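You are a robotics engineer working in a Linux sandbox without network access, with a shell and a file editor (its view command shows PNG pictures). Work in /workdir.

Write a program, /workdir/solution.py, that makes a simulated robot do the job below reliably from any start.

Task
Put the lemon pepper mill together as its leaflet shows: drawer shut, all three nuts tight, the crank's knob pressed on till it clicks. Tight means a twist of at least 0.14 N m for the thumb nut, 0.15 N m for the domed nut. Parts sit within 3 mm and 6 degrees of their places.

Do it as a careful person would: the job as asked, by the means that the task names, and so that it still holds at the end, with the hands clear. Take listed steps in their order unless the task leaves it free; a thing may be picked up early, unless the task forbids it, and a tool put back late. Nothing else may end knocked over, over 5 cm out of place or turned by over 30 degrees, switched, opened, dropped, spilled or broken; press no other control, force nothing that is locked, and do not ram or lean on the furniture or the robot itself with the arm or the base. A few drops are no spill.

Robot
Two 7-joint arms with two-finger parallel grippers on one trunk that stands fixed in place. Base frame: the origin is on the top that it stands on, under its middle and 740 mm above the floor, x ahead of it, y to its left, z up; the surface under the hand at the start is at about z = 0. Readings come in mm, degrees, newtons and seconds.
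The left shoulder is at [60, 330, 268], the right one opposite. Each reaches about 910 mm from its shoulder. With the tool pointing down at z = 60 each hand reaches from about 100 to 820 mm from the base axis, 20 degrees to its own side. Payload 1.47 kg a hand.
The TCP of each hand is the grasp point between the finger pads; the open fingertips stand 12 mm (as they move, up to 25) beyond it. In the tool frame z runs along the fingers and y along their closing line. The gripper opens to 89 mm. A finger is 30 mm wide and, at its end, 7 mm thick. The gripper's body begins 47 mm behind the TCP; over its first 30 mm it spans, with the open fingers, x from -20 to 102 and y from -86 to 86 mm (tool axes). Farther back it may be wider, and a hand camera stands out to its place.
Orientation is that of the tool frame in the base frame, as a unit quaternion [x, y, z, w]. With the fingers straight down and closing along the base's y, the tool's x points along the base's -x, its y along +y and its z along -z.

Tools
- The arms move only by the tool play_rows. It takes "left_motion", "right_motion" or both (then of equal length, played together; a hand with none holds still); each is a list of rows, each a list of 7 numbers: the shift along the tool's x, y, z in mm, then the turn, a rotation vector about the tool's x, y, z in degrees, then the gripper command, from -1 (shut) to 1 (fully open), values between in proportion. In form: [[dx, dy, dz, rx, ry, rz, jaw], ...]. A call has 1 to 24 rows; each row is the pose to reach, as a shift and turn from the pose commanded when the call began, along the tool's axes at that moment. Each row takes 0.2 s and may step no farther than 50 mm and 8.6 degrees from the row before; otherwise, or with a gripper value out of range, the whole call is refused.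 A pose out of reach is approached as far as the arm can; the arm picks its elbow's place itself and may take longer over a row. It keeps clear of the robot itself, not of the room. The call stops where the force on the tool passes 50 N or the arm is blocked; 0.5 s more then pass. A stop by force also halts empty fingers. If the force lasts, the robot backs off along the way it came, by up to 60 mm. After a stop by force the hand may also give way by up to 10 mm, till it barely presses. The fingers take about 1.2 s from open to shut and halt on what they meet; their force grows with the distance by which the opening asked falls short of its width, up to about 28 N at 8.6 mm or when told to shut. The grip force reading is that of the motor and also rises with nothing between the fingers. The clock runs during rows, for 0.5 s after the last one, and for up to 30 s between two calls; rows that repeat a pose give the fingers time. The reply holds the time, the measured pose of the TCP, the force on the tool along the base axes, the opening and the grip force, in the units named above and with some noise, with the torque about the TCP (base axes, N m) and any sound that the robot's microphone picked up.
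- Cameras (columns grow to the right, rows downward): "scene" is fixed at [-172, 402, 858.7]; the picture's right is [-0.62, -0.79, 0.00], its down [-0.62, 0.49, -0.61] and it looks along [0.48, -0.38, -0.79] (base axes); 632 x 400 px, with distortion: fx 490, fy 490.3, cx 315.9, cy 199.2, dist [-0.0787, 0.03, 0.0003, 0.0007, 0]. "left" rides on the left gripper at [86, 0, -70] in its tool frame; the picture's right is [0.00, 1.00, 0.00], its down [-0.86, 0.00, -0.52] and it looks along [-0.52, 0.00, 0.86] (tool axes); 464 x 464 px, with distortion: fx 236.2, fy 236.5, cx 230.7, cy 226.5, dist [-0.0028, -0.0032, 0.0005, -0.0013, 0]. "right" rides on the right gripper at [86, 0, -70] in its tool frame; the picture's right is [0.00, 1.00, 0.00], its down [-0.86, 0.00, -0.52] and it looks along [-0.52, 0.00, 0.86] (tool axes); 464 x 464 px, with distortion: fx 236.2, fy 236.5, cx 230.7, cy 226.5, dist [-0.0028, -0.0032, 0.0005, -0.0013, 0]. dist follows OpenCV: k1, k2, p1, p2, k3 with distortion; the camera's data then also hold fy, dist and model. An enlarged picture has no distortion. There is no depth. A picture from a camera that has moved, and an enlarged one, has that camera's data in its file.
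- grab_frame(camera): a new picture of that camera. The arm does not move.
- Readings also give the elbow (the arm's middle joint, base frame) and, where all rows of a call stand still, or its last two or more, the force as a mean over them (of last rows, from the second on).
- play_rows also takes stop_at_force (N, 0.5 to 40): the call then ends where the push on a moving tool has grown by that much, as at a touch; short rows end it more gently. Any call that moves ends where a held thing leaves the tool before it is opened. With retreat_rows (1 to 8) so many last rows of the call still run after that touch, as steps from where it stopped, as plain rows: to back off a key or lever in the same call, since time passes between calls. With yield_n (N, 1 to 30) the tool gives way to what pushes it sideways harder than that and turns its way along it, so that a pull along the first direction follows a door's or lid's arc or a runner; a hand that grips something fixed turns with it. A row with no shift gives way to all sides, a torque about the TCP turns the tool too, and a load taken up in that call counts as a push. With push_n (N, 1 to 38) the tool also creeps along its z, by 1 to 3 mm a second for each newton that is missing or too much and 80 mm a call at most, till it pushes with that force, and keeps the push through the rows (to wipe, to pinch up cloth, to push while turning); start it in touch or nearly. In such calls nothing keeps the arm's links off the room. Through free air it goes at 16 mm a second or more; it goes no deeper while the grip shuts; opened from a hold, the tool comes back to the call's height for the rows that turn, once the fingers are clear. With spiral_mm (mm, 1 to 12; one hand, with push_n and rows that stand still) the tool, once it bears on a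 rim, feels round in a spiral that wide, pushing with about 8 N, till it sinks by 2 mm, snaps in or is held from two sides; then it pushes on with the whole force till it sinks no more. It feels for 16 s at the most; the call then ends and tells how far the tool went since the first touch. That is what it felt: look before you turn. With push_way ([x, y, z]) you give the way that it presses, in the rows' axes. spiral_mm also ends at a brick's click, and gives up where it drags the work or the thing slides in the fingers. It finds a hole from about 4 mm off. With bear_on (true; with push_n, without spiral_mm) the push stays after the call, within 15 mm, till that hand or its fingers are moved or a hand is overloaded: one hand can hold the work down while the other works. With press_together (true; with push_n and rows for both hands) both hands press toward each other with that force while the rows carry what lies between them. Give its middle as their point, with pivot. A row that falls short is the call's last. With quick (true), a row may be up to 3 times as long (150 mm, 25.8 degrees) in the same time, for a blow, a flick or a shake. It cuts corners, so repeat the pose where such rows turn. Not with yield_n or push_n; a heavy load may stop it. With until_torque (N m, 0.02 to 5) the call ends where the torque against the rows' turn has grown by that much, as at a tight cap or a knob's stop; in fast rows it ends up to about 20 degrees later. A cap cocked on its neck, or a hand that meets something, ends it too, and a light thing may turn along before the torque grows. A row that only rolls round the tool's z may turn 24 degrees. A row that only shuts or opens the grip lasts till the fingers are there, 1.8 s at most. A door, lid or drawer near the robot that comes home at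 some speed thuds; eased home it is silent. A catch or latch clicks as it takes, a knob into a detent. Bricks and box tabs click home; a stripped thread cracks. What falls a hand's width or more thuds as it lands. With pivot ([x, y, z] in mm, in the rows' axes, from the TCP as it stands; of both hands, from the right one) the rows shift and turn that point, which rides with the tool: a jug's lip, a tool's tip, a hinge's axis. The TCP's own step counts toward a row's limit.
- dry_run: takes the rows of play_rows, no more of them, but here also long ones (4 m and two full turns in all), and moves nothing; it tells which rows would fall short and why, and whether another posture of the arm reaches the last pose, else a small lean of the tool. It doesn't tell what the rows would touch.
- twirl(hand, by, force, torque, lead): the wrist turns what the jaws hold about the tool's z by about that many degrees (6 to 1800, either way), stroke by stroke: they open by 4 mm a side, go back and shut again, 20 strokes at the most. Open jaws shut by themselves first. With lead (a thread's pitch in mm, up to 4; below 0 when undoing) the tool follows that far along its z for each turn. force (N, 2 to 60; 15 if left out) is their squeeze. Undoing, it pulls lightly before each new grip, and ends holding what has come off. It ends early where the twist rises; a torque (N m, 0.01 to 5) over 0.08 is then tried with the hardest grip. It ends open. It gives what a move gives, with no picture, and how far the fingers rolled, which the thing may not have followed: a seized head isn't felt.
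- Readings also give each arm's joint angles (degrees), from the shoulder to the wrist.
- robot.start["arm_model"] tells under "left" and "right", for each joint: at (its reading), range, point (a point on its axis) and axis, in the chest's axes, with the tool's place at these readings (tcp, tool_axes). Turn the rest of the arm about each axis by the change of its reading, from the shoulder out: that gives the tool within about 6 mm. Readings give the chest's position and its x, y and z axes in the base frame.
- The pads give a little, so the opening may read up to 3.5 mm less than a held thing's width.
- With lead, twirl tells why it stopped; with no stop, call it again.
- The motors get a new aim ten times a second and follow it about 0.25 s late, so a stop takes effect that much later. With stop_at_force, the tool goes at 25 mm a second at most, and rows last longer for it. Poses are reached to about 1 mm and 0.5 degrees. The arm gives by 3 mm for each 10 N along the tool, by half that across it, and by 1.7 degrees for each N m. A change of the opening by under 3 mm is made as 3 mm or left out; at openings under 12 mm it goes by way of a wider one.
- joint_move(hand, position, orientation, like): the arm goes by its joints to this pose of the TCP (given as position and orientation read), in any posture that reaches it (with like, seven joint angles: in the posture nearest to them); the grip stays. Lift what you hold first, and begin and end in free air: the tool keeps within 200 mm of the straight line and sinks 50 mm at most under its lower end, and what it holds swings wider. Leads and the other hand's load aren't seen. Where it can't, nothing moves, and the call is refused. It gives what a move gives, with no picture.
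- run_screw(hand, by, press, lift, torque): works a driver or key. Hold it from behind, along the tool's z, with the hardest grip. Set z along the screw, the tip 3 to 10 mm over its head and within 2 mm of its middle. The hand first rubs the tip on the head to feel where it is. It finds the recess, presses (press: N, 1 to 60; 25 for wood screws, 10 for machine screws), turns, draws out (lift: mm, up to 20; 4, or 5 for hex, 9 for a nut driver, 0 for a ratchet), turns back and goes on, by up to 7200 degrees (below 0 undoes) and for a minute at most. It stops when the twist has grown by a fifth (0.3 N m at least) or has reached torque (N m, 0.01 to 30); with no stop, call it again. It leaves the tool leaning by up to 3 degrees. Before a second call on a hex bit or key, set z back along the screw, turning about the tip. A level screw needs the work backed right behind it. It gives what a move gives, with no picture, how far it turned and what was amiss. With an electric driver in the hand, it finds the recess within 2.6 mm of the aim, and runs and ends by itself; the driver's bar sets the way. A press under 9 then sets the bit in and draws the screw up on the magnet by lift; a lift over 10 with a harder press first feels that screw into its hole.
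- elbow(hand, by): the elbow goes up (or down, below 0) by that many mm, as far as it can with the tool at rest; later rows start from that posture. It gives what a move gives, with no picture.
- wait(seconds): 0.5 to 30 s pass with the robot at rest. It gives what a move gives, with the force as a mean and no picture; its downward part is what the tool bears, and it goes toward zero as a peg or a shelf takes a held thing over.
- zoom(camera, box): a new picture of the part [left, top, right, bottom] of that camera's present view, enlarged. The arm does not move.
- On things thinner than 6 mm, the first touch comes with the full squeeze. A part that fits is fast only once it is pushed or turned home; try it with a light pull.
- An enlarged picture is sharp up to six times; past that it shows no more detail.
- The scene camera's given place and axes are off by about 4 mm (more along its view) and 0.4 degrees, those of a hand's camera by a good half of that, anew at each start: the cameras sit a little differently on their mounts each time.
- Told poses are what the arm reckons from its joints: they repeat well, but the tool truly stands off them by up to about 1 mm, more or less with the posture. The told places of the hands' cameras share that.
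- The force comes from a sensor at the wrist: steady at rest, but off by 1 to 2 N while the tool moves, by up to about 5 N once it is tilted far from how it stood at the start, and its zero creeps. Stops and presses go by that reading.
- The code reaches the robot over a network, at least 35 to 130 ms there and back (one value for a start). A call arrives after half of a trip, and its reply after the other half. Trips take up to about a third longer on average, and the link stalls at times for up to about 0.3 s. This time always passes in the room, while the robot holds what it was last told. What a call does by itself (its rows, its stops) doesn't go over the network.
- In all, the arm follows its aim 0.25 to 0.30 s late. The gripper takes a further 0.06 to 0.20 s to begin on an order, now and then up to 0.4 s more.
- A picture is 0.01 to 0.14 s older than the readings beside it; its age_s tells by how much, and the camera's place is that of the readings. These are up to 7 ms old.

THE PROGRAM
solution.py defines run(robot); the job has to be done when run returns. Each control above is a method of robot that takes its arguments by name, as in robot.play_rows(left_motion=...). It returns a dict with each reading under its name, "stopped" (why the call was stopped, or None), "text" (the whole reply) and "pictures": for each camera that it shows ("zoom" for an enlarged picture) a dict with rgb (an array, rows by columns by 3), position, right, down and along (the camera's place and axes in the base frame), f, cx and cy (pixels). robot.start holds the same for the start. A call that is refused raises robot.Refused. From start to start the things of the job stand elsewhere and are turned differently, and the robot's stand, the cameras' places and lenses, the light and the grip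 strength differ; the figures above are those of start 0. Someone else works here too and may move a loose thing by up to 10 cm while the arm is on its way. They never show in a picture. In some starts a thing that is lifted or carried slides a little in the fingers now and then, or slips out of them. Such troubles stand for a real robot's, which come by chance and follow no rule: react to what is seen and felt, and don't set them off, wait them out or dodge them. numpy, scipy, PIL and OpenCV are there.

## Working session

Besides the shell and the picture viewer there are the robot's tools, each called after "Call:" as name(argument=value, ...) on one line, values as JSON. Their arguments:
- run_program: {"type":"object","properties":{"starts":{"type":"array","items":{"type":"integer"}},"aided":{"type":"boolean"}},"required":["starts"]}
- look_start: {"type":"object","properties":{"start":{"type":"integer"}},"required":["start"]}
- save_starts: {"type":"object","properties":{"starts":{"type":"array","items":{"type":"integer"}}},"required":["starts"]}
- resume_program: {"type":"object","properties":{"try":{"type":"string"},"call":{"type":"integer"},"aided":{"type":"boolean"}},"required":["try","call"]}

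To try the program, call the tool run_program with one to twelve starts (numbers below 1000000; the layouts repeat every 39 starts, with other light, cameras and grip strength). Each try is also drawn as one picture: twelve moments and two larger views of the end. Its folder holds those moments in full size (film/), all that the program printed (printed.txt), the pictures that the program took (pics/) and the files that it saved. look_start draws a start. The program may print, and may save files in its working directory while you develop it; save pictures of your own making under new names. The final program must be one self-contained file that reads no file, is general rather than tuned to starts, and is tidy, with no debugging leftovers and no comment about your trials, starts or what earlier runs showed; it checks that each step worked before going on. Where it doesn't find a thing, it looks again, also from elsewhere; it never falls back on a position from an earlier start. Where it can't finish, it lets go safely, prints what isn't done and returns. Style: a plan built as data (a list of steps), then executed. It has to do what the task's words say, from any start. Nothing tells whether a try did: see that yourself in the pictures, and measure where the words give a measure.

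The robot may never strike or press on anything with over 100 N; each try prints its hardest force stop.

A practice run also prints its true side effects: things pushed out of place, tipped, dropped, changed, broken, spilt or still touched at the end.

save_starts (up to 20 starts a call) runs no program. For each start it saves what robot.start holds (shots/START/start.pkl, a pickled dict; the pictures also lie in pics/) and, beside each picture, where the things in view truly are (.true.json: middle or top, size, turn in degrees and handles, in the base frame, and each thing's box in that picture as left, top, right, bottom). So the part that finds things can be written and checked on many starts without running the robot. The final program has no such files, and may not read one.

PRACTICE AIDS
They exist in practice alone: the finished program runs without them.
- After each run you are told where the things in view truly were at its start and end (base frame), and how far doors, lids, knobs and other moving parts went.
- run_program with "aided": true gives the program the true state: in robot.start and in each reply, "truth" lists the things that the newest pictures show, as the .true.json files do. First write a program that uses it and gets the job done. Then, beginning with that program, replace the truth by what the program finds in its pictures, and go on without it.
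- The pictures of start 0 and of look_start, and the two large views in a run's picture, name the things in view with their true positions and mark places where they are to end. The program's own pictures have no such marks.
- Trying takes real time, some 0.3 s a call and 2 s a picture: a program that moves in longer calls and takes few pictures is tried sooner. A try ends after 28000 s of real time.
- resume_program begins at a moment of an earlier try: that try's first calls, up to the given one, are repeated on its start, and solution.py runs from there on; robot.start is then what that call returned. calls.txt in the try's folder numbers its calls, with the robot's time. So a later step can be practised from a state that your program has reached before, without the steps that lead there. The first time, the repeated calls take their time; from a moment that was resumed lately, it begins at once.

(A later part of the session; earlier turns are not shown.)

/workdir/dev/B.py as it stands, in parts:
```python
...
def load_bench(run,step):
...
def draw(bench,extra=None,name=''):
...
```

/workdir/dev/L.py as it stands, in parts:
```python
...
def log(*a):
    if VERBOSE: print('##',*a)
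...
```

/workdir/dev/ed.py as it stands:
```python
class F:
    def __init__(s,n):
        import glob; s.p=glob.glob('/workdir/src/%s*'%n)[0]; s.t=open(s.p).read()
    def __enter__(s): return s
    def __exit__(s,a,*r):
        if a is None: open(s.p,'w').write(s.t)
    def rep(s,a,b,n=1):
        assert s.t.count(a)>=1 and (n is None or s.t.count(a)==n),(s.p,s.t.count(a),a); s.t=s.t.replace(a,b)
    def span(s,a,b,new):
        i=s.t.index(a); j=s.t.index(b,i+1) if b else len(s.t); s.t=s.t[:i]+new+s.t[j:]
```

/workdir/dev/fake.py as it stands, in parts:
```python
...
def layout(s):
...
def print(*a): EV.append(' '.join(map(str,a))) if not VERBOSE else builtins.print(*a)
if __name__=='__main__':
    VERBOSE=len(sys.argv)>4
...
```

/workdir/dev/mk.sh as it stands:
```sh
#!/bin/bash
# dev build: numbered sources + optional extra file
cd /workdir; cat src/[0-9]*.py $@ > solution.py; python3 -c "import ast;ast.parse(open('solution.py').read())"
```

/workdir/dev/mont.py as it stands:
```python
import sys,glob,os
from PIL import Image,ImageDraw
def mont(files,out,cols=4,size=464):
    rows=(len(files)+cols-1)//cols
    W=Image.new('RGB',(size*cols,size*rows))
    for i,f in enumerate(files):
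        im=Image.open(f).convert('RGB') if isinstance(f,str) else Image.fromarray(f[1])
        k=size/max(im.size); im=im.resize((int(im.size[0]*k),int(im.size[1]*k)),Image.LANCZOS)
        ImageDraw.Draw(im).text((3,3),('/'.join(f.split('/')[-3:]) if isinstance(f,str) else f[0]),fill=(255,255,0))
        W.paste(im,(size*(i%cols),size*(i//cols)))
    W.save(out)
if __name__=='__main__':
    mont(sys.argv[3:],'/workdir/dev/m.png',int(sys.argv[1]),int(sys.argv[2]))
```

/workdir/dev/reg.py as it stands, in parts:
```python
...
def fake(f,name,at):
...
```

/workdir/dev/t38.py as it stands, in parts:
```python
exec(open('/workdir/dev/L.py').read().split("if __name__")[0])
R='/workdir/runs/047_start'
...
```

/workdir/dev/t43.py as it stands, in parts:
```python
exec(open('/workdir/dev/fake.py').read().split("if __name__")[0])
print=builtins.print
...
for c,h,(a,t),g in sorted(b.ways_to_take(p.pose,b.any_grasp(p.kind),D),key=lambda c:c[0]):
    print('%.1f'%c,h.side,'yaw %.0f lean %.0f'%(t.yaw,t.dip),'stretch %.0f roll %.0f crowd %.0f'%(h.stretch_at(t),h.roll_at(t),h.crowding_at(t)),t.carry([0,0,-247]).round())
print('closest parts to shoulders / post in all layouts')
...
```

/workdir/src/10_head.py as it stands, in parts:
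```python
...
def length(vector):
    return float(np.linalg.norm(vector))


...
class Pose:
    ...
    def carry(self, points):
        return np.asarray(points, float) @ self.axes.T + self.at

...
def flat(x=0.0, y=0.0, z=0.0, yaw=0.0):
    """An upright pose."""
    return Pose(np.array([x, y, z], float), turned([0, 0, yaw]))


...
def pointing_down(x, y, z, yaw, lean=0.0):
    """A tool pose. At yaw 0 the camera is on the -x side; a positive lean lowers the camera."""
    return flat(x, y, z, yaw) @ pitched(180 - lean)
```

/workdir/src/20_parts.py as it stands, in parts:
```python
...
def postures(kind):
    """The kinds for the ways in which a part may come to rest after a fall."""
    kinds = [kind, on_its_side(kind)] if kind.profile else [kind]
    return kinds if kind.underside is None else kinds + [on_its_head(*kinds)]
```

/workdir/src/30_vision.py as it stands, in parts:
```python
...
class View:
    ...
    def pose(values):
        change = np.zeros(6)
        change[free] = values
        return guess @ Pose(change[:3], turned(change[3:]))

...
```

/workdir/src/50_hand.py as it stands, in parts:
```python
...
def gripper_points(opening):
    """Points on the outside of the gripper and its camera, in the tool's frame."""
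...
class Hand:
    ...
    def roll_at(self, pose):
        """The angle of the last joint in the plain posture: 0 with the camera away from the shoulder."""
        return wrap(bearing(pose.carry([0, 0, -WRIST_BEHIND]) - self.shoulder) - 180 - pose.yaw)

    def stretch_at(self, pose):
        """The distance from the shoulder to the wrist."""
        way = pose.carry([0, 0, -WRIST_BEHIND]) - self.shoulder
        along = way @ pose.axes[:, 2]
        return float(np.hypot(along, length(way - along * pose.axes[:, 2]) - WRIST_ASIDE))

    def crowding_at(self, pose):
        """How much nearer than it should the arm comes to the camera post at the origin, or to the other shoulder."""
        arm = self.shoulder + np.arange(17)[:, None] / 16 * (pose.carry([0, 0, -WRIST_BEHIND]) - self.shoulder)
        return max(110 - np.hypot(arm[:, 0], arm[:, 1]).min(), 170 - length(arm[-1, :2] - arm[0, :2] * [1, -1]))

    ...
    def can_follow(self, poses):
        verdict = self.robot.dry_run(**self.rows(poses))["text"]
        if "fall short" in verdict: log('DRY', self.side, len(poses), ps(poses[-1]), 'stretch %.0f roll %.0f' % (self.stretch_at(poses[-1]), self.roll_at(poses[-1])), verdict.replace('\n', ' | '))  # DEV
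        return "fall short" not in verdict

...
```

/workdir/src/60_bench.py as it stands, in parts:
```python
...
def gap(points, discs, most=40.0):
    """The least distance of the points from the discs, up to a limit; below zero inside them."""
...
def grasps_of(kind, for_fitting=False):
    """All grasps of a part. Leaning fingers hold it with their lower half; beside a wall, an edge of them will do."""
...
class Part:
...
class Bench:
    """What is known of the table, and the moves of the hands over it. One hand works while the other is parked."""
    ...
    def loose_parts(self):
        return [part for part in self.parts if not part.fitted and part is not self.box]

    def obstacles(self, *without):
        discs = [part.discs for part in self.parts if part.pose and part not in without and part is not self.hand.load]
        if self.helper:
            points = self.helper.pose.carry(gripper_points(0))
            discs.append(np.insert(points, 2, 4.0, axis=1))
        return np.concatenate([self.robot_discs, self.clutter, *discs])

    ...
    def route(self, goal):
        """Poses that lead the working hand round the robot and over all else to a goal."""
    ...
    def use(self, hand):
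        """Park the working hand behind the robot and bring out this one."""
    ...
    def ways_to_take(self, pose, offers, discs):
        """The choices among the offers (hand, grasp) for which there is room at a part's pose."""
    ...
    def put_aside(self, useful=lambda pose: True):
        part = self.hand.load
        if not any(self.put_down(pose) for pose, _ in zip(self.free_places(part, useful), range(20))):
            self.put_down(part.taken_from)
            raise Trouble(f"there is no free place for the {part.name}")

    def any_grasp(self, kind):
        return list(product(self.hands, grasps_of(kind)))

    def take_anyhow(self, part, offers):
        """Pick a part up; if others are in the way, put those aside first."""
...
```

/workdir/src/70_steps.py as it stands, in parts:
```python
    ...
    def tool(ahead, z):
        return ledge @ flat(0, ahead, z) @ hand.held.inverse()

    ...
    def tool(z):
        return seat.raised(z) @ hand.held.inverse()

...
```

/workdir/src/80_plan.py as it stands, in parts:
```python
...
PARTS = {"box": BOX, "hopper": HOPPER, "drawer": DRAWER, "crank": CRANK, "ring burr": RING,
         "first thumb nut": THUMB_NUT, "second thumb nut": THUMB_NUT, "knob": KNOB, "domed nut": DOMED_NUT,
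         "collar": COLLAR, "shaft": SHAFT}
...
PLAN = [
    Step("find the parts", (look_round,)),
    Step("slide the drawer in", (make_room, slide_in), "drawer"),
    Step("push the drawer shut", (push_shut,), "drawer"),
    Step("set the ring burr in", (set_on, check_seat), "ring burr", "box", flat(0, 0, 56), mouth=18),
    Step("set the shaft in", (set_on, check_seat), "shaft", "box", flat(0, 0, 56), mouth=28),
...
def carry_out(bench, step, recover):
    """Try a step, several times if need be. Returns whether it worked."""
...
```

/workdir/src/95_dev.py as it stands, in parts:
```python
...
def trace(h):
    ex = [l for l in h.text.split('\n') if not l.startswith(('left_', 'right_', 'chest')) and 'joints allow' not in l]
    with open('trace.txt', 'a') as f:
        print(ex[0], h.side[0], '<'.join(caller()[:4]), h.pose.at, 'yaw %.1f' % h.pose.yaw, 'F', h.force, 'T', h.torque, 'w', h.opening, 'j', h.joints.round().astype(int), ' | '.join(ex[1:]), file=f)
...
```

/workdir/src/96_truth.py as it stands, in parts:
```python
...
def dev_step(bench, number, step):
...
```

```bash
cd /workdir && cat > dev/t44.py <<'E'
exec(open('/workdir/dev/fake.py').read().split("if __name__")[0])
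print=builtins.print
from collections import Counter
rng=np.random.default_rng(0); DROP=False; STAT=dict(swings=0,takes=0)
out={}
for s,at in ((23,[150,-321,0]),(38,[133,409,0]),(7,[110,435,0]),(1,[130,-246,0])):
    b=layout(s); p=min(b.parts,key=lambda p:length(p.pose.at-at)); D=b.obstacles(p); p.pose=flat(*p.pose.at)
    kind=replace(p.kind,hold=replace(p.kind.hold,leans=(0,15,30,45,60,-15,-30,-45,-60)),other_holds=())
    W=b.ways_to_take(p.pose,b.any_grasp(kind),D)
    print(s,p.name,Counter((h.side,round(t.dip)) for c,h,(a,t),g in W))
    for c,h,(a,t),g in sorted(W,key=lambda c:c[0])[:14]:
        print('  %.1f'%c,h.side,'yaw %.0f lean %.0f'%(t.yaw,t.dip),'stretch %.0f roll %.0f crowd %.0f'%(h.stretch_at(t),h.roll_at(t),h.crowding_at(t)),t.carry([0,0,-247]).round(),t.at.round(1))
    out[s]=dict(parts=[pp(q.pose) for q in b.parts],clutter=b.clutter,on_table=b.on_table,name=p.name,box=b.box.pose.at)
pickle.dump(out,open('dev/near.pkl','wb'))
E
python3 dev/t44.py
```

```text
23 first thumb nut Counter({('left', 15): 2, ('left', -45): 2, ('right', 30): 1, ('right', 45): 1, ('right', 60): 1, ('left', 30): 1, ('left', 45): 1, ('left', 60): 1, ('left', -60): 1})
  16.6 left yaw 30 lean -60 stretch 544 roll 89 crowd -101 [ 352. -205.  151.] [ 166.3 -311.6   27.6]
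  16.6 left yaw -150 lean 60 stretch 544 roll -91 crowd -101 [ 352. -205.  151.] [ 166.3 -311.6   27.6]
  17.4 left yaw 30 lean -45 stretch 540 roll 84 crowd -81 [ 313. -227.  205.] [ 161.7 -314.2   30.4]
  17.5 left yaw -150 lean 45 stretch 540 roll -96 crowd -81 [ 313. -227.  205.] [ 161.7 -314.2   30.4]
  20.4 right yaw -150 lean 60 stretch 284 roll -7 crowd -217 [ 352. -205.  151.] [ 166.3 -311.6   27.6]
  21.0 left yaw 45 lean -45 stretch 496 roll 68 crowd -76 [ 283. -188.  205.] [ 159.6 -311.4   30.4]
  21.5 right yaw -150 lean 45 stretch 219 roll -8 crowd -218 [ 313. -227.  205.] [ 161.7 -314.2   30.4]
  23.1 left yaw -150 lean 30 stretch 545 roll -101 crowd -46 [ 263. -256.  245.] [ 156.4 -317.3   31.3]
  25.4 left yaw -150 lean 15 stretch 556 roll -106 crowd 7 [ 216. -283.  269.] [ 160.7 -314.8   30.2]
  27.2 right yaw -150 lean 30 stretch 151 roll -10 crowd -221 [ 263. -256.  245.] [ 156.4 -317.3   31.3]
  32.7 left yaw -180 lean 15 stretch 596 roll -76 crowd 4 [ 226. -321.  269.] [ 162.3 -321.    30.2]
38 domed nut Counter({('left', 30): 5, ('left', 45): 5, ('left', 60): 3, ('left', -45): 3, ('right', 30): 1, ('right', 60): 1, ('right', -30): 1, ('right', -45): 1, ('right', -60): 1})
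  17.3 left yaw -105 lean 30 stretch 166 roll -12 crowd -225 [167. 535. 245.] [134.9 416.1  31.2]
  17.4 left yaw -150 lean 30 stretch 171 roll 8 crowd -225 [246. 474. 245.] [139.4 412.7  31.2]
  18.5 left yaw -75 lean 45 stretch 206 roll -20 crowd -225 [ 84. 591. 205.] [129.5 422.1  30.4]
  18.7 left yaw -90 lean 30 stretch 156 roll -19 crowd -225 [133. 540. 245.] [133.  416.4  31.2]
  18.7 right yaw -30 lean -45 stretch 615 roll -80 crowd -60 [296. 315. 205.] [144.7 402.2  30.4]
  18.7 left yaw -90 lean 45 stretch 222 roll -15 crowd -225 [133. 597. 205.] [133.  422.5  30.4]
  19.1 right yaw -30 lean -30 stretch 624 roll -75 crowd -17 [246. 344. 245.] [139.4 405.3  31.2]
  19.4 left yaw -60 lean 45 stretch 186 roll -25 crowd -225 [ 39. 572. 205.] [126.2 420.7  30.4]
  19.5 right yaw 150 lean 30 stretch 624 roll 105 crowd -17 [246. 344. 245.] [139.4 405.3  31.2]
  21.0 left yaw 120 lean -45 stretch 186 roll 155 crowd -225 [ 39. 572. 205.] [126.2 420.7  30.4]
  21.4 left yaw -60 lean 60 stretch 248 roll -21 crowd -225 [ 17. 610. 151.] [123.6 425.2  27.5]
  22.5 left yaw -135 lean 30 stretch 173 roll 1 crowd -225 [226. 502. 245.] [138.2 414.2  31.2]
  22.5 left yaw -120 lean 30 stretch 172 roll -6 crowd -225 [198. 522. 245.] [136.7 415.4  31.2]
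  22.6 left yaw -30 lean -45 stretch 179 roll -154 crowd -225 [296. 315. 205.] [144.7 402.2  30.4]
7 domed nut Counter({('left', 45): 7, ('left', 60): 6, ('left', 30): 4, ('left', -45): 3, ('left', -60): 2, ('right', 45): 1, ('right', -45): 1, ('left', -30): 1})
  14.8 left yaw -105 lean 30 stretch 181 roll -5 crowd -225 [144. 561. 245.] [111.9 442.1  31.2]
  15.2 left yaw -90 lean 30 stretch 176 roll -12 crowd -225 [110. 566. 245.] [110.  442.4  31.2]
  15.8 left yaw -75 lean 30 stretch 166 roll -19 crowd -225 [ 76. 561. 245.] [108.1 442.1  31.2]
  16.1 left yaw -60 lean 30 stretch 152 roll -26 crowd -225 [ 45. 548. 245.] [106.3 441.4  31.2]
  16.4 left yaw -90 lean 45 stretch 243 roll -10 crowd -225 [110. 623. 205.] [110.  448.5  30.4]
  16.5 left yaw -75 lean 45 stretch 232 roll -15 crowd -225 [ 61. 617. 205.] [106.5 448.1  30.4]
  16.8 left yaw -60 lean 45 stretch 216 roll -21 crowd -225 [ 16. 598. 205.] [103.2 446.7  30.4]
  17.1 left yaw -45 lean 45 stretch 195 roll -26 crowd -225 [-23. 568. 205.] [100.4 444.6  30.4]
  17.4 left yaw -75 lean 60 stretch 295 roll -13 crowd -225 [ 50. 660. 151.] [105.1 453.1  27.5]
  17.7 left yaw 120 lean -30 stretch 152 roll 154 crowd -225 [ 45. 548. 245.] [106.3 441.4  31.2]
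  17.8 left yaw -60 lean 60 stretch 278 roll -18 crowd -225 [ -6. 636. 151.] [100.6 451.2  27.5]
  17.9 left yaw -30 lean 45 stretch 171 roll -30 crowd -225 [-53. 529. 205.] [ 98.3 441.8  30.4]
  18.0 left yaw -90 lean 60 stretch 307 roll -8 crowd -225 [110. 668. 151.] [110.  453.7  27.5]
  18.3 left yaw -45 lean 60 stretch 256 roll -22 crowd -225 [-55. 600. 151.] [ 96.7 448.3  27.5]
1 second thumb nut Counter({('left', 15): 15, ('right', 45): 10, ('left', -30): 10, ('left', -15): 9, ('right', 60): 8, ('left', -45): 8, ('right', 30): 7, ('left', 30): 7, ('left', 45): 7, ('left', -60): 7, ('left', 60): 6, ('right', -45): 2})
  11.0 left yaw -135 lean 15 stretch 467 roll -123 crowd -4 [ 176. -200.  270.] [ 130.5 -245.5   31.9]
  11.5 left yaw -120 lean 15 stretch 455 roll -139 crowd -3 [ 162. -190.  270.] [ 130.4 -245.4   31.9]
  11.7 left yaw -150 lean 15 stretch 482 roll -107 crowd -1 [ 186. -214.  270.] [ 130.6 -245.6   31.9]
  12.1 left yaw -135 lean 30 stretch 437 roll -116 crowd -52 [ 223. -153.  245.] [ 135.2 -240.8   31.3]
  12.5 left yaw 60 lean -45 stretch 387 roll 52 crowd -68 [224. -83. 205.] [ 136.8 -234.3   30.4]
  12.5 left yaw -120 lean 30 stretch 413 roll -134 crowd -40 [ 195. -133.  245.] [ 133.7 -239.6   31.3]
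  12.6 left yaw -150 lean 30 stretch 467 roll -100 crowd -59 [ 243. -181.  245.] [ 136.4 -242.3   31.3]
  12.6 left yaw 45 lean -45 stretch 420 roll 70 crowd -82 [ 263. -113.  205.] [ 139.6 -236.4   30.4]
  12.9 left yaw 75 lean -45 stretch 366 roll 32 crowd -43 [179. -64. 205.] [ 133.5 -232.9   30.4]
  13.1 left yaw -105 lean 15 stretch 447 roll -155 crowd -0 [ 147. -184.  270.] [ 130.2 -245.3   31.9]
  13.1 left yaw -135 lean 45 stretch 420 roll -110 crowd -82 [ 263. -113.  205.] [ 139.6 -236.4   30.4]
  13.2 left yaw 30 lean -45 stretch 464 roll 86 crowd -88 [ 293. -152.  205.] [ 141.7 -239.2   30.4]
  13.3 left yaw 90 lean -30 stretch 389 roll 9 crowd -1 [ 130. -115.  245.] [ 130.  -238.6   31.3]
  13.4 left yaw 90 lean -45 stretch 358 roll 10 crowd -8 [130. -58. 205.] [ 130.  -232.5   30.4]
```

```bash
cd /workdir && python3 - <<'E'
import sys; sys.path.insert(0,'dev')
from ed import F
with F('20') as f:
    f.rep('leans: tuple = (0, 15, 30, -15, -30)','leans: tuple = (0, 15, 30, 36, -15, -30, -45, -55)')
E
cat > /tmp/drv.py <<'E'


def run(robot):
    bench = Bench(robot, [Part(name, kind) for name, kind in PARTS.items()])
    carry_out(bench, PLAN[0], bench.recover)
    dev_step(bench, 1, PLAN[1])
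    part = min(bench.loose_parts(), key=lambda p: min(length((p.pose.at - h.shoulder)[:2]) for h in bench.hands))
    W = sorted(bench.ways_to_take(part.pose, bench.any_grasp(part.kind), bench.obstacles(part)), key=lambda c: c[0])
    for hand in bench.hands:
        bench.use(hand)
        for c, h, (a, t), g in [w for w in W if w[1] is hand][:30]:
            ok = hand.can_follow(bench.route(a) + [t])
            log('WAY', ok, '%.1f' % c, h.side, 'tips', g.hold.tips, 'yaw %.0f lean %.0f' % (t.yaw, t.dip), 'stretch %.0f roll %.0f crowd %.0f' % (h.stretch_at(t), h.roll_at(t), h.crowding_at(t)))
    try:
        bench.take_anyhow(part, bench.any_grasp(part.kind)); bench.put_aside(); print('moved', part.name, part.pose.at)
    except Trouble as t:
        print(t)
E
dev/mk.sh /tmp/drv.py; python3 - <<'E'
exec(open('/workdir/dev/L.py').read().split('if __name__')[0])
for k in set(PARTS.values()):
  for kk in postures(k):
    m={}
    for g in grasps_of(kk):
        for o in (g.hold.width,g.hold.width+g.hold.spare):
            P=gripper_points(o); z=g.tool.carry(P)[:,2]; l=round(g.tool.dip); m[l]=min(m.get(l,99),round(z[P[:,2]<-30].min()))
    print(k.name,postures(k).index(kk),len(grasps_of(kk)),m)
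E
```

```text
crank 0 48 {0: 64, 15: 56, 30: 28, 36: 16, -15: 63, -30: 54, -45: 42, -55: 26}
thumb nut 0 576 {0: 65, 15: 56, 30: 28, 36: 16, -15: 63, -30: 54, -45: 42, -55: 26}
thumb nut 1 314 {35: 18, -55: 26, 0: 66, 15: 56, 30: 28, 36: 16, -15: 62, -30: 54, -45: 42}
thumb nut 2 312 {35: 18, 0: 69, 15: 56, 30: 28, 36: 16, -15: 63, -30: 54, -45: 42, -55: 26}
burr shaft 0 336 {0: 99, 15: 89, 30: 62, 36: 49, -15: 95, -30: 87, -45: 73, -55: 57}
burr shaft 1 26 {35: 18, -55: 26, 0: 65, 15: 56, 30: 28, 36: 16, -15: 63, -30: 54, -45: 42}
ring burr 0 576 {0: 70, 15: 55, 30: 27, 36: 15, -15: 61, -30: 53, -45: 41, -55: 25}
ring burr 1 314 {35: 24, -55: 29, 0: 67, 15: 60, 30: 33, 36: 21, -15: 60, -30: 56, -45: 45}
ring burr 2 312 {35: 17, 0: 82, 15: 66, 30: 39, 36: 26, -15: 72, -30: 65, -45: 51, -55: 34}
mill box 0 6 {0: 99}
domed nut 0 288 {0: 67, 15: 56, 30: 28, 36: 16, -15: 63, -30: 54, -45: 42, -55: 26}
domed nut 1 314 {35: 18, -55: 26, 0: 67, 15: 56, 30: 28, 36: 16, -15: 62, -30: 54, -45: 41}
drawer 0 144 {0: 62, 15: 54, 30: 27, 36: 14, -15: 54, -30: 50, -45: 39, -55: 24}
setting collar 0 288 {0: 67, 15: 56, 30: 28, 36: 16, -15: 62, -30: 54, -45: 41, -55: 26}
setting collar 1 314 {35: 18, -55: 26, 0: 71, 15: 56, 30: 28, 36: 16, -15: 62, -30: 54, -45: 41}
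hopper 0 360 {0: 70, 15: 61, 30: 34, 36: 22, -15: 63, -30: 58, -45: 47, -55: 30}
crank knob 0 288 {0: 74, 15: 59, 30: 31, 36: 19, -15: 65, -30: 57, -45: 43, -55: 26}
crank knob 1 314 {35: 18, -55: 25, 0: 70, 15: 55, 30: 27, 36: 15, -15: 61, -30: 52, -45: 41}
```

```bash
cd /workdir && python3 - <<'E'
exec(open('/workdir/dev/L.py').read().split('if __name__')[0])
for k in set(PARTS.values()):
  for kk in postures(k):
    m={}
    for g in grasps_of(kk):
        P=gripper_points(g.hold.width); l=round(g.tool.dip); m[l]=min(m.get(l,99),round(gap(g.tool.carry(P[P[:,2]<-30]),np.array(kk.discs,float))))
    print(k.name,postures(k).index(kk),len(grasps_of(kk)),m)
E
```

```text
crank 0 48 {0: 40, 15: 40, 30: 31, 36: 26, -15: 40, -30: 31, -45: 20, -55: 15}
thumb nut 0 576 {0: 40, 15: 40, 30: 40, 36: 40, -15: 40, -30: 40, -45: 40, -55: 40}
thumb nut 1 314 {35: 40, -55: 40, 0: 40, 15: 40, 30: 40, 36: 40, -15: 40, -30: 40, -45: 40}
thumb nut 2 312 {35: 40, 0: 40, 15: 40, 30: 40, 36: 40, -15: 40, -30: 40, -45: 40, -55: 40}
ring burr 0 576 {0: 40, 15: 37, 30: 34, 36: 34, -15: 37, -30: 34, -45: 34, -55: 35}
ring burr 1 314 {35: 33, -55: 24, 0: 32, 15: 27, 30: 24, 36: 23, -15: 27, -30: 24, -45: 23}
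ring burr 2 312 {35: 34, 0: 40, 15: 40, 30: 40, 36: 40, -15: 40, -30: 40, -45: 40, -55: 40}
mill box 0 6 {0: 40}
crank knob 0 288 {0: 40, 15: 38, 30: 37, 36: 37, -15: 38, -30: 37, -45: 37, -55: 39}
crank knob 1 314 {35: 39, -55: 35, 0: 39, 15: 35, 30: 33, 36: 33, -15: 35, -30: 33, -45: 34}
hopper 0 360 {0: 40, 15: 34, 30: 29, 36: 27, -15: 34, -30: 29, -45: 26, -55: 25}
drawer 0 144 {0: 31, 15: 21, 30: 13, 36: 6, -15: 21, -30: 13, -45: 0, -55: -9}
setting collar 0 288 {0: 40, 15: 40, 30: 40, 36: 40, -15: 40, -30: 40, -45: 40, -55: 40}
setting collar 1 314 {35: 40, -55: 40, 0: 40, 15: 38, 30: 37, 36: 37, -15: 38, -30: 37, -45: 38}
domed nut 0 288 {0: 40, 15: 40, 30: 40, 36: 40, -15: 40, -30: 40, -45: 40, -55: 40}
domed nut 1 314 {35: 40, -55: 40, 0: 40, 15: 40, 30: 40, 36: 40, -15: 40, -30: 40, -45: 40}
burr shaft 0 336 {0: 12, 15: 12, 30: 15, 36: 18, -15: 12, -30: 15, -45: 22, -55: 30}
burr shaft 1 26 {35: 40, -55: 14, 0: 38, 15: 32, 30: 23, 36: 19, -15: 32, -30: 23, -45: 15}
```

Call:
run_program(starts=[413,38], aided=true)

```text
start 413: the program ran to its end; ended at 222 s after 152 calls; force stops 0; side effects: none; picture: runs/057_start413/film.png
truly, at the start (base frame, mm): mill box middle [342.0, -38.0, 44.0], turned -118.0 degrees; mill drawer middle [171.0, 208.0, 20.0], turned -120.0 degrees; ring burr middle [326.0, 318.0, 14.0], turned -178.0 degrees; burr shaft middle [384.0, 321.0, 46.0], turned 86.0 degrees; copper hopper middle [350.0, 180.0, 18.0], turned 171.0 degrees; setting collar middle [232.0, -221.0, 7.0], turned 105.0 degrees; crank middle [143.0, -18.0, 12.0], turned 158.0 degrees; thumb nut middle [150.0, -321.0, 8.0], turned 111.0 degrees; thumb nut middle [352.0, 99.0, 8.0], turned 169.0 degrees; domed nut middle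 [286.0, -172.0, 10.0], turned -153.0 degrees; crank knob middle [162.0, -143.0, 17.0], turned -155.0 degrees; leaflet middle [560.0, 111.0, 133.0], turned -90.0 degrees
truly, at the end (base frame, mm): mill box middle [342.0, -38.0, 44.0], turned -118.0 degrees; mill drawer middle [171.0, 208.0, 20.0], turned -120.0 degrees; ring burr middle [326.0, 318.0, 14.0], turned -178.0 degrees; burr shaft middle [384.0, 321.0, 46.0], turned 86.0 degrees; copper hopper middle [350.0, 180.0, 18.0], turned 171.0 degrees; setting collar middle [232.0, -221.0, 7.0], turned 105.0 degrees; crank middle [143.0, -18.0, 12.0], turned 158.0 degrees; thumb nut middle [150.0, -321.0, 8.0], turned 111.0 degrees; thumb nut middle [352.0, 99.0, 8.0], turned 169.0 degrees; domed nut middle [286.0, -172.0, 10.0], turned -153.0 degrees; crank knob middle [162.0, -143.0, 17.0], turned -155.0 degrees; large cone middle [210.0, -410.0, 28.0], turned -90.0 degrees; juice glass middle [300.0, -360.0, 31.0], turned -90.0 degrees; drip coaster middle [190.0, -500.0, 8.0], turned -90.0 degrees; spouted juice bowl middle [338.0, -475.0, 20.0], turned -90.0 degrees; juicer base middle [281.0, -625.0, 54.0], turned -90.0 degrees
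the left arm fell short of its pose

start 38: the program ran to its end; ended at 189 s after 143 calls; force stops 0; side effects: none; picture: runs/057_start38/film.png
truly, at the start (base frame, mm): mill box middle [345.0, 400.0, 44.0], turned -90.0 degrees; mill drawer middle [155.0, 598.0, 20.0], turned -106.0 degrees; ring burr middle [188.0, 480.0, 14.0], turned 80.0 degrees; burr shaft middle [243.0, 416.0, 46.0], turned -149.0 degrees; copper hopper middle [387.0, 590.0, 18.0], turned -172.0 degrees; setting collar middle [236.0, 353.0, 7.0], turned -73.0 degrees; crank middle [270.0, 120.0, 12.0], turned 153.0 degrees; thumb nut middle [362.0, 266.0, 8.0], turned 57.0 degrees; thumb nut middle [242.0, 259.0, 8.0], turned 174.0 degrees; domed nut middle [133.0, 409.0, 10.0], turned 168.0 degrees; crank knob middle [452.0, 343.0, 17.0], turned 43.0 degrees; juice glass middle [350.0, -10.0, 31.0], turned -90.0 degrees; spouted juice bowl middle [388.0, -125.0, 20.0], turned -90.0 degrees; large cone middle [260.0, -60.0, 28.0], turned -90.0 degrees; leaflet middle [609.0, -275.0, 133.0], turned -90.0 degrees; juicer base middle [331.0, -275.0, 54.0], turned -90.0 degrees
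truly, at the end (base frame, mm): mill box middle [345.0, 400.0, 44.0], turned -90.0 degrees; mill drawer middle [155.0, 598.0, 20.0], turned -106.0 degrees; ring burr middle [188.0, 480.0, 14.0], turned 80.0 degrees; burr shaft middle [243.0, 416.0, 46.0], turned -149.0 degrees; copper hopper middle [387.0, 590.0, 18.0], turned -172.0 degrees; setting collar middle [236.0, 353.0, 7.0], turned -73.0 degrees; crank middle [270.0, 120.0, 12.0], turned 153.0 degrees; thumb nut middle [362.0, 266.0, 8.0], turned 57.0 degrees; thumb nut middle [242.0, 259.0, 8.0], turned 174.0 degrees; domed nut middle [152.0, 412.0, 12.0], turned 178.0 degrees; crank knob middle [452.0, 343.0, 17.0], turned 43.0 degrees; leaflet middle [610.0, 405.0, 133.0], turned -89.0 degrees
the left hand was stopped: stopped in row 5 (left hand): the held thing left the tool; the commanded pose is now the measured one
```

```bash
cd /workdir && cp old/final_0327.py solution.py; d=runs/057_start413; sed -n '/STEP 1/,$p' $d/trace.txt | grep -v 'swing' | sed -E 's/ +/ /g; s/\[ /[/g; s/ T \[[^]]*\]//' | cut -c1-420; d=runs/057_start38; sed -n '/STEP 1/,$p' $d/trace.txt | grep -v 'swing\|DRY' | sed -E 's/ +/ /g; s/\[ /[/g; s/ T \[[^]]*\]//' | cut -c1-150
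```

```text
## STEP 1 slide the drawer in t: 186.1 cpu 12
## DRY right 14 [158.64 -316.54 31.17] yaw -150.0 tilt 36.0 stretch 179 roll -9 right hand would fall short: row 14 (row 14: the arm would meet the robot's body; short by 14.0 mm and 0.0 degrees; no clear posture reaches the last pose from here; it does with the tool turned by [21.0, 12.0, -18.0] degrees about the base axes)
## WAY False 24.2 right tips 2 yaw -150 lean 36 stretch 179 roll -9 crowd -219
## DRY right 14 [158.64 -316.54 31.17] yaw -150.0 tilt 36.0 stretch 179 roll -9 right hand would fall short: row 14 (row 14: the arm would meet the robot's body; short by 14.0 mm and 0.0 degrees; no clear posture reaches the last pose from here; it does with the tool turned by [21.0, 12.0, -18.0] degrees about the base axes)
## WAY False 24.7 right tips 6 yaw -150 lean 36 stretch 179 roll -9 crowd -219
## DRY right 15 [156.43 -317.82 31.29] yaw -150.0 tilt 30.0 stretch 151 roll -10 right hand would fall short: row 15 (row 15: the arm would meet the robot's body; short by 22.0 mm and 0.0 degrees; no clear posture reaches the last pose from here; it does with the tool turned by [22.0, 13.0, -15.0] degrees about the base axes)
## WAY False 27.4 right tips 2 yaw -150 lean 30 stretch 151 roll -10 crowd -221
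## DRY right 15 [156.43 -317.82 31.29] yaw -150.0 tilt 30.0 stretch 151 roll -10 right hand would fall short: row 15 (row 15: the arm would meet the robot's body; short by 22.0 mm and 0.0 degrees; no clear posture reaches the last pose from here; it does with the tool turned by [22.0, 13.0, -15.0] degrees about the base axes)
## WAY False 27.9 right tips 6 yaw -150 lean 30 stretch 151 roll -10 crowd -221
t: 193.4 r follow<move<travel<withdraw [328.3 -322.5 329.2] yaw -175.6 F [0.1 0.3 0.2] w 88.9 j [-9 -42 8 135 5 86 -9] 
t: 195.2 r follow<move<travel<withdraw [369.4 -442.2 400.8] yaw 159.9 F [-0.3 0.4 0.2] w 88.9 j [-20 -27 0 114 0 93 0] 
## WAY True 16.6 left tips 2 yaw 30 lean -55 stretch 543 roll 87 crowd -95
## WAY True 17.1 left tips 6 yaw 30 lean -55 stretch 543 roll 87 crowd -95
## DRY left 21 [161.77 -314.73 30.4 ] yaw 30.0 tilt 45.0 stretch 540 roll 84 left hand would fall short: row 21 (row 21: the arm would meet the robot's body; short by 5.0 mm and 0.0 degrees; no clear posture reaches the last pose from here; it does with the tool turned by [1.0, 13.0, -7.0] degrees about the base axes)
## WAY False 17.4 left tips 2 yaw 30 lean -45 stretch 540 roll 84 crowd -81
## DRY left 21 [161.77 -314.73 30.4 ] yaw 30.0 tilt 45.0 stretch 540 roll 84 left hand would fall short: row 21 (row 21: the arm would meet the robot's body; short by 5.0 mm and 0.0 degrees; no clear posture reaches the last pose from here; it does with the tool turned by [1.0, 13.0, -7.0] degrees about the base axes)
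## WAY False 17.9 left tips 6 yaw 30 lean -45 stretch 540 roll 84 crowd -81
## DRY left 19 [162.17 -309.37 28.72] yaw 45.0 tilt 55.0 stretch 492 roll 71 left hand would fall short: row 19 (row 19: the arm would meet the robot's body; short by 15.0 mm and 0.0 degrees; no clear posture reaches the last pose from here; it does with the tool turned by [-6.0, 24.0, -17.0] degrees about the base axes)
## WAY False 19.8 left tips 2 yaw 45 lean -55 stretch 492 roll 71 crowd -90
## DRY left 21 [158.64 -316.54 31.17] yaw -150.0 tilt 36.0 stretch 542 roll -99 left hand would fall short: row 21 (row 21: the arm would meet the robot's body; short by 13.0 mm and 0.0 degrees; no clear posture reaches the last pose from here)
## WAY False 20.2 left tips 2 yaw -150 lean 36 stretch 542 roll -99 crowd -67
## DRY left 19 [162.17 -309.37 28.72] yaw 45.0 tilt 55.0 stretch 492 roll 71 left hand would fall short: row 19 (row 19: the arm would meet the robot's body; short by 15.0 mm and 0.0 degrees; no clear posture reaches the last pose from here; it does with the tool turned by [-6.0, 24.0, -17.0] degrees about the base axes)
## WAY False 20.3 left tips 6 yaw 45 lean -55 stretch 492 roll 71 crowd -90
## DRY left 21 [158.64 -316.54 31.17] yaw -150.0 tilt 36.0 stretch 542 roll -99 left hand would fall short: row 21 (row 21: the arm would meet the robot's body; short by 13.0 mm and 0.0 degrees; no clear posture reaches the last pose from here)
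## WAY False 20.7 left tips 6 yaw -150 lean 36 stretch 542 roll -99 crowd -67
## DRY left 20 [159.61 -311.93 30.4 ] yaw 45.0 tilt 45.0 stretch 497 roll 68 left hand would fall short: row 20 (row 20: the arm would meet the robot's body; short by 23.0 mm and 0.0 degrees; no clear posture reaches the last pose from here; it does with the tool turned by [-4.0, 26.0, -15.0] degrees about the base axes)
## WAY False 21.0 left tips 2 yaw 45 lean -45 stretch 497 roll 68 crowd -76
## DRY left 20 [159.61 -311.93 30.4 ] yaw 45.0 tilt 45.0 stretch 497 roll 68 left hand would fall short: row 20 (row 20: the arm would meet the robot's body; short by 23.0 mm and 0.0 degrees; no clear posture reaches the last pose from here; it does with the tool turned by [-4.0, 26.0, -15.0] degrees about the base axes)
## WAY False 21.5 left tips 6 yaw 45 lean -45 stretch 497 roll 68 crowd -76
## DRY left 21 [156.43 -317.82 31.29] yaw -150.0 tilt 30.0 stretch 546 roll -101 left hand would fall short: row 21 (row 21: the arm would meet the robot's body; short by 19.0 mm and 0.0 degrees; no clear posture reaches the last pose from here)
## WAY False 23.4 left tips 2 yaw -150 lean 30 stretch 546 roll -101 crowd -47
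## DRY left 21 [156.43 -317.82 31.29] yaw -150.0 tilt 30.0 stretch 546 roll -101 left hand would fall short: row 21 (row 21: the arm would meet the robot's body; short by 19.0 mm and 0.0 degrees; no clear posture reaches the last pose from here)
## WAY False 23.9 left tips 6 yaw -150 lean 30 stretch 546 roll -101 crowd -47
## DRY left 21 [160.69 -315.35 30.18] yaw -150.0 tilt 15.0 stretch 557 roll -106 left hand would fall short: row 21 (row 21: the arm would meet the robot's body; short by 23.0 mm and 0.0 degrees; no clear posture reaches the last pose from here; it does with the tool turned by [-14.0, 4.0, 3.0] degrees about the base axes)
## WAY False 25.5 left tips 2 yaw -150 lean 15 stretch 557 roll -106 crowd 7
## DRY left 21 [160.69 -315.35 30.18] yaw -150.0 tilt 15.0 stretch 557 roll -106 left hand would fall short: row 21 (row 21: the arm would meet the robot's body; short by 23.0 mm and 0.0 degrees; no clear posture reaches the last pose from here; it does with the tool turned by [-14.0, 4.0, 3.0] degrees about the base axes)
## WAY False 26.0 left tips 6 yaw -150 lean 15 stretch 557 roll -106 crowd 7
t: 212.3 l follow<move<travel<go_to_best [438.2 -0.5 187.8] yaw 97.2 F [0.1 1.5 -0.7] w 88.9 j [31 -2 4 134 48 34 -85] 
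t: 216.4 l follow<move<travel<go_to_best [190.1 -298.1 49.4] yaw 30.1 F [-1.3 1.3 -0.8] w 88.9 j [46 51 24 88 48 54 -123] 
## take second thumb nut left (0, 0) lean -55 cost 16.6
t: 218.1 l open_to<take<take_anyhow [190.3 -298.1 49.4] yaw 30.1 F [-1.3 1.2 -0.7] w 38.2 j [46 51 24 88 48 54 -123] 
t: 219.2 l rest<measure<take<take_anyhow [190.3 -298.1 49.4] yaw 30.1 F [-1.3 1.2 -0.7] w 38.2 j [46 51 24 88 48 54 -123] 
PIC v024_measure
## fit second thumb nut [149.56 -321.14 0. ] yaw 0.0 tilt 0.0 q 1.00 n 56 moved [-0.47 0.37 0. ] 0.0 TRUE-est [0.44 0.14 0. ] dyaw 0.0 tilt 0
t: 220.3 l follow<move<take<take_anyhow [190.3 -298.1 49.4] yaw 30.1 F [-1.3 1.2 -0.8] w 38.2 j [46 51 24 88 48 54 -123] 
t: 222.4 l follow<feel<take<take_anyhow [174.2 -305.8 37.5] yaw 30.1 F [-1.3 1.3 -0.9] w 38.2 j [47 53 24 88 49 51 -123] left hand out of reach, approached as far as the arm can: row 7 (row 7: the arm would meet the robot's body; short by 6.0 mm and 0.0 degrees)
## STEP 1 slide the drawer in t: 144.9 cpu 12
t: 148.4 l follow<move<travel<withdraw [370.6 442.3 399.8] yaw -160.0 F [0.3 -0.3 -0.3] w 88.9 j [-36 -27 11 114 5 93 -5] 
## WAY False 17.8 right tips 3 yaw -30 lean -45 stretch 612 roll -80 crowd -61
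## WAY False 18.7 right tips 3 yaw -30 lean -30 stretch 621 roll -76 crowd -18
## WAY False 19.0 right tips 3 yaw 150 lean 30 stretch 621 roll 104 crowd -18
## WAY False 19.5 right tips 3 yaw -30 lean -55 stretch 612 roll -83 crowd -74
## WAY False 22.6 right tips 3 yaw -45 lean -55 stretch 563 roll -67 crowd -68
## WAY False 33.7 right tips 3 yaw -30 lean -15 stretch 635 roll -71 crowd 25
## WAY False 34.1 right tips 3 yaw 150 lean 15 stretch 635 roll 109 crowd 25
t: 161.0 r follow<move<travel<withdraw [370. -443.9 400.5] yaw 160.0 F [0.3 0.2 -0.4] w 88.9 j [-20 -26 0 114 0 93 0] 
## WAY True 16.9 left tips 3 yaw -150 lean 30 stretch 169 roll 7 crowd -225
## WAY True 17.9 left tips 3 yaw -105 lean 30 stretch 163 roll -13 crowd -225
## WAY True 18.8 left tips 3 yaw -90 lean 36 stretch 179 roll -18 crowd -225
## WAY False 19.3 left tips 3 yaw -75 lean 36 stretch 164 roll -24 crowd -225
## WAY True 20.0 left tips 3 yaw -90 lean 30 stretch 153 roll -20 crowd -225
## WAY True 20.9 left tips 3 yaw -135 lean 30 stretch 172 roll 0 crowd -225
## WAY True 21.6 left tips 3 yaw -120 lean 30 stretch 170 roll -7 crowd -225
## WAY False 22.1 left tips 3 yaw 120 lean -45 stretch 182 roll 155 crowd -225
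## WAY False 22.1 left tips 3 yaw -30 lean -45 stretch 181 roll -155 crowd -225
## WAY True 24.1 left tips 3 yaw -105 lean 36 stretch 191 roll -12 crowd -225
## WAY True 24.2 left tips 3 yaw -150 lean 36 stretch 197 roll 6 crowd -225
## WAY False 28.1 left tips 3 yaw 135 lean -55 stretch 199 roll 154 crowd -225
## WAY False 28.4 left tips 3 yaw -45 lean -55 stretch 198 roll -154 crowd -221
t: 176.1 l follow<move<travel<go_to_best [154.7 417.5 59. ] yaw -150.0 F [0.1 0.7 -0.9] w 88.9 j [-28 -22 -11 170 -8 63 -1] 
## take domed nut left (0, 0) lean 30 cost 16.9
t: 177.8 l open_to<take<take_anyhow [154.3 416.9 58.4] yaw -150.0 F [0.2 0.9 -0.9] w 39.5 j [-28 -23 -11 170 -8 63 -1] 
t: 178.9 l rest<measure<take<take_anyhow [154.3 416.9 58.4] yaw -150.0 F [0.2 0.7 -0.7] w 39.5 j [-28 -23 -11 170 -8 63 -1] 
PIC v020_measure
## fit domed nut [132.79 407.44 0. ] yaw 0.0 tilt 0.0 q 0.72 n 100 moved [-1.66 2.18 0. ] 0.0 TRUE-est [0.21 1.56 0. ] dyaw 0.0 tilt 0
t: 180.0 l follow<move<take<take_anyhow [153.4 419.5 58.2] yaw -150.0 F [0.2 0.7 -0.8] w 39.5 j [-28 -22 -11 170 -9 62 -1] 
t: 182.3 l follow<feel<take<take_anyhow [138.6 410.9 32.6] yaw -150.0 F [0.3 0.7 -0.7] w 39.5 j [-28 -19 -12 174 -10 55 -1] 
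t: 183.2 l follow<move<settle<take [139. 411.1 31.4] yaw -150.0 F [0.1 0.5 -0.9] w 39.5 j [-28 -19 -12 174 -10 55 -1] 
t: 184.7 l open_to<take<take_anyhow [138.9 411. 31.4] yaw -150.1 F [0. 0.7 -0.8] w 24.1 j [-29 -19 -12 174 -10 55 0] 
t: 185.9 l rest<measure<is_near<take [138.9 411. 31.4] yaw -150.1 F [0.1 0.8 -0.7] w 24.1 j [-29 -19 -12 174 -10 55 0] 
PIC v021_measure
## fit domed nut [133.01 407.11 0. ] yaw 0.0 tilt 0.0 q 0.83 n 100 moved [0.22 -0.33 0. ] 0.0 TRUE-est [-0.01 1.89 0. ] dyaw 0.0 tilt 0
t: 187.2 l follow<move<take<take_anyhow [145.1 414.6 44.5] yaw -150.2 F [0.2 0.7 -1.3] w 24.1 j [-28 -22 -11 173 -10 59 0] 
t: 189.0 l follow<move<travel<put_down [187.2 427.5 144.2] yaw -150.1 F [0.3 0.6 -0.6] w 0.0 j [-26 -30 -8 158 -5 82 0] stopped in row 5 (left hand): 
```

```bash
cd /workdir && cat > dev/t45.py <<'E'
exec(open('/workdir/dev/B.py').read())
for run in ('057_start413','057_start38'):
    b=load_bench(run,1); S=b.robot_discs[-4:]
    part=min(b.loose_parts(), key=lambda p: min(length((p.pose.at - h.shoulder)[:2]) for h in b.hands))
    print(run,[h.shoulder for h in b.hands],part.pose.at)
    W=sorted(b.ways_to_take(part.pose,b.any_grasp(part.kind),b.obstacles(part)),key=lambda c:c[0])
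    W=[w for h in b.hands for w in [w for w in W if w[1] is h][:30]]
    L=re.findall(r'(?:## DRY[^\n]*?\((row[^\n]*?)(?:;|\))[^\n]*?short by ([\d.]+)[^\n]*\n)?## WAY ([^\n]*)',open('runs/%s/trace.txt'%run).read())
    for (c,h,(a,t),g),l in zip(W,L):
        if g.hold.tips==6: continue
        P=gripper_points(89); G=[gap(t.carry(q[None]),S,99) for q in P]; k=np.argmin(G)
        print(l[2][:45],l[0][8:30],l[1],'gap %.1f'%G[k],P[k].round(),'z %.0f r %.0f'%(t.carry(P[k])[2],min(length((t.carry(P[k])-x.shoulder)[:2]) for x in b.hands)),'narrow %.1f'%gap(t.carry(gripper_points(38)),S,99),'room wide %.1f'%gap(t.carry(P),b.obstacles(part)))
    if '413' in run:
        t=pointing_down(174.2,-305.8,37.5,30.1,-55); print('stop',gap(t.carry(gripper_points(38)),S,99))
        mont([draw(b)],'dev/m.png',1,1000)
    else:
        t=pointing_down(138.9,411,31.4,-150,30); print('held',gap(t.carry(gripper_points(24)),S,99))
E
python3 dev/t45.py; grep -h '^## take' runs/0[45]*/trace.txt | grep 'lean -\?30' | sed -E 's/cost.*//; s/ (left|right)//' | sort | uniq -c
```

```text
057_start413 [array([  59.9, -330.1,  267.9]), array([ 59.9, 329.9, 267.9])] [ 150.03 -321.51    0.  ]
False 24.2 right tips 2 yaw -150 lean 36 stre the arm would meet the 14.0 gap 16.3 [ -8. -44.  12.] z 26 r 79 narrow 5.0 room wide 0.4
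False 27.4 right tips 2 yaw -150 lean 30 stre the arm would meet the 22.0 gap 14.1 [ -8. -44.  12.] z 25 r 77 narrow 3.6 room wide 0.2
True 16.6 left tips 2 yaw 30 lean -55 stretch   gap 22.4 [ 8. 44. 12.] z 28 r 85 narrow 10.8 room wide 8.4
False 17.4 left tips 2 yaw 30 lean -45 stretc the arm would meet the 5.0 gap 15.3 [100.  15. -54.] z 139 r 67 narrow 7.7 room wide 4.1
False 19.8 left tips 2 yaw 45 lean -55 stretc the arm would meet the 15.0 gap 12.1 [ 0. 52. 12.] z 22 r 77 narrow 6.2 room wide 11.9
False 20.2 left tips 2 yaw -150 lean 36 stret the arm would meet the 13.0 gap 16.3 [ -8. -44.  12.] z 26 r 79 narrow 5.0 room wide 0.4
False 21.0 left tips 2 yaw 45 lean -45 stretc the arm would meet the 23.0 gap 10.5 [ 0. 52. 12.] z 22 r 75 narrow 4.9 room wide 10.5
False 23.4 left tips 2 yaw -150 lean 30 stret the arm would meet the 19.0 gap 14.1 [ -8. -44.  12.] z 25 r 77 narrow 3.6 room wide 0.2
False 25.5 left tips 2 yaw -150 lean 15 stret the arm would meet the 23.0 gap 10.7 [-58. -16. -78.] z 121 r 63 narrow 5.8 room wide 0.8
stop 25.09412188987761
057_start38 [array([  59.8, -330. ,  268.1]), array([ 59.8, 330. , 268.1])] [134.45 405.25   0.  ]
False 17.8 right tips 3 yaw -30 lean -45 stre the arm would meet the 42.0 gap -1.1 [-16. -52.  12.] z 10 r 67 narrow 9.4 room wide -1.1
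False 18.7 right tips 3 yaw -30 lean -30 stre the arm would meet the 7.0 gap -1.4 [  9. -58.   3.] z 33 r 51 narrow 7.6 room wide -1.4
False 19.0 right tips 3 yaw 150 lean 30 stret the arm would meet the 60.0 gap -1.4 [-9. 58.  3.] z 33 r 51 narrow 7.6 room wide -1.4
False 19.5 right tips 3 yaw -30 lean -55 stre the arm would meet the 18.0 gap -1.0 [-16. -52.  12.] z 9 r 67 narrow 10.3 room wide -1.0
False 22.6 right tips 3 yaw -45 lean -55 stre the arm would meet the 46.0 gap -5.4 [-16. -52.  12.] z 9 r 57 narrow 5.6 room wide -5.4
False 33.7 right tips 3 yaw -30 lean -15 stre the arm would meet the 30.0 gap -4.3 [  7. -80. -38.] z 69 r 48 narrow 3.9 room wide -4.3
False 34.1 right tips 3 yaw 150 lean 15 stret the arm would meet the 65.0 gap -4.3 [ -7.  80. -38.] z 69 r 48 narrow 3.9 room wide -4.3
True 16.9 left tips 3 yaw -150 lean 30 stretc   gap 27.5 [-16.  44.  12.] z 29 r 91 narrow 16.2 room wide 13.6
True 17.9 left tips 3 yaw -105 lean 30 stretc   gap 18.7 [-16. -52.  12.] z 29 r 79 narrow 10.9 room wide 5.6
True 18.8 left tips 3 yaw -90 lean 36 stretch   gap 14.0 [ -8. -52.  12.] z 26 r 75 narrow 10.3 room wide 14.0
False 19.3 left tips 3 yaw -75 lean 36 stretc the arm would meet the 22.0 gap 6.9 [  8. -52.  12.] z 17 r 74 narrow 9.7 room wide 6.9
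True 20.0 left tips 3 yaw -90 lean 30 stretch   gap 12.0 [ -8. -52.  12.] z 25 r 73 narrow 7.9 room wide 12.0
True 20.9 left tips 3 yaw -135 lean 30 stretc   gap 38.3 [-16.  44.  12.] z 29 r 103 narrow 21.7 room wide 6.5
True 21.6 left tips 3 yaw -120 lean 30 stretc   gap 27.8 [-16. -44.  12.] z 29 r 92 narrow 16.4 room wide 6.0
False 22.1 left tips 3 yaw 120 lean -45 stret the arm would meet the 35.0 gap -0.7 [-16.  52.  12.] z 10 r 67 narrow 9.5 room wide -0.7
False 22.1 left tips 3 yaw -30 lean -45 stret the arm would meet the 16.0 gap -1.1 [-16. -52.  12.] z 10 r 67 narrow 9.4 room wide -1.1
True 24.1 left tips 3 yaw -105 lean 36 stretc   gap 21.7 [-16. -52.  12.] z 31 r 82 narrow 13.3 room wide 4.8
True 24.2 left tips 3 yaw -150 lean 36 stretc   gap 30.6 [-16.  44.  12.] z 31 r 94 narrow 18.3 room wide 4.8
False 28.1 left tips 3 yaw 135 lean -55 stret the arm would meet the 4.0 gap -5.4 [-16.  52.  12.] z 9 r 57 narrow 5.7 room wide -5.4
False 28.4 left tips 3 yaw -45 lean -55 stret the arm would meet the 23.0 gap -5.4 [-16. -52.  12.] z 9 r 57 narrow 5.6 room wide -5.4
held 15.827362645723518
      1 ## take collar (0, 0) lean 30 
      3 ## take domed nut (0, 0) lean 30 
      1 ## take drawer (0, 42) lean 30 
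      1 ## take first thumb nut (0, 0) lean 30 
      1 ## take ring burr (0, 0) lean -30 
      2 ## take second thumb nut (0, 0) lean 30 
```

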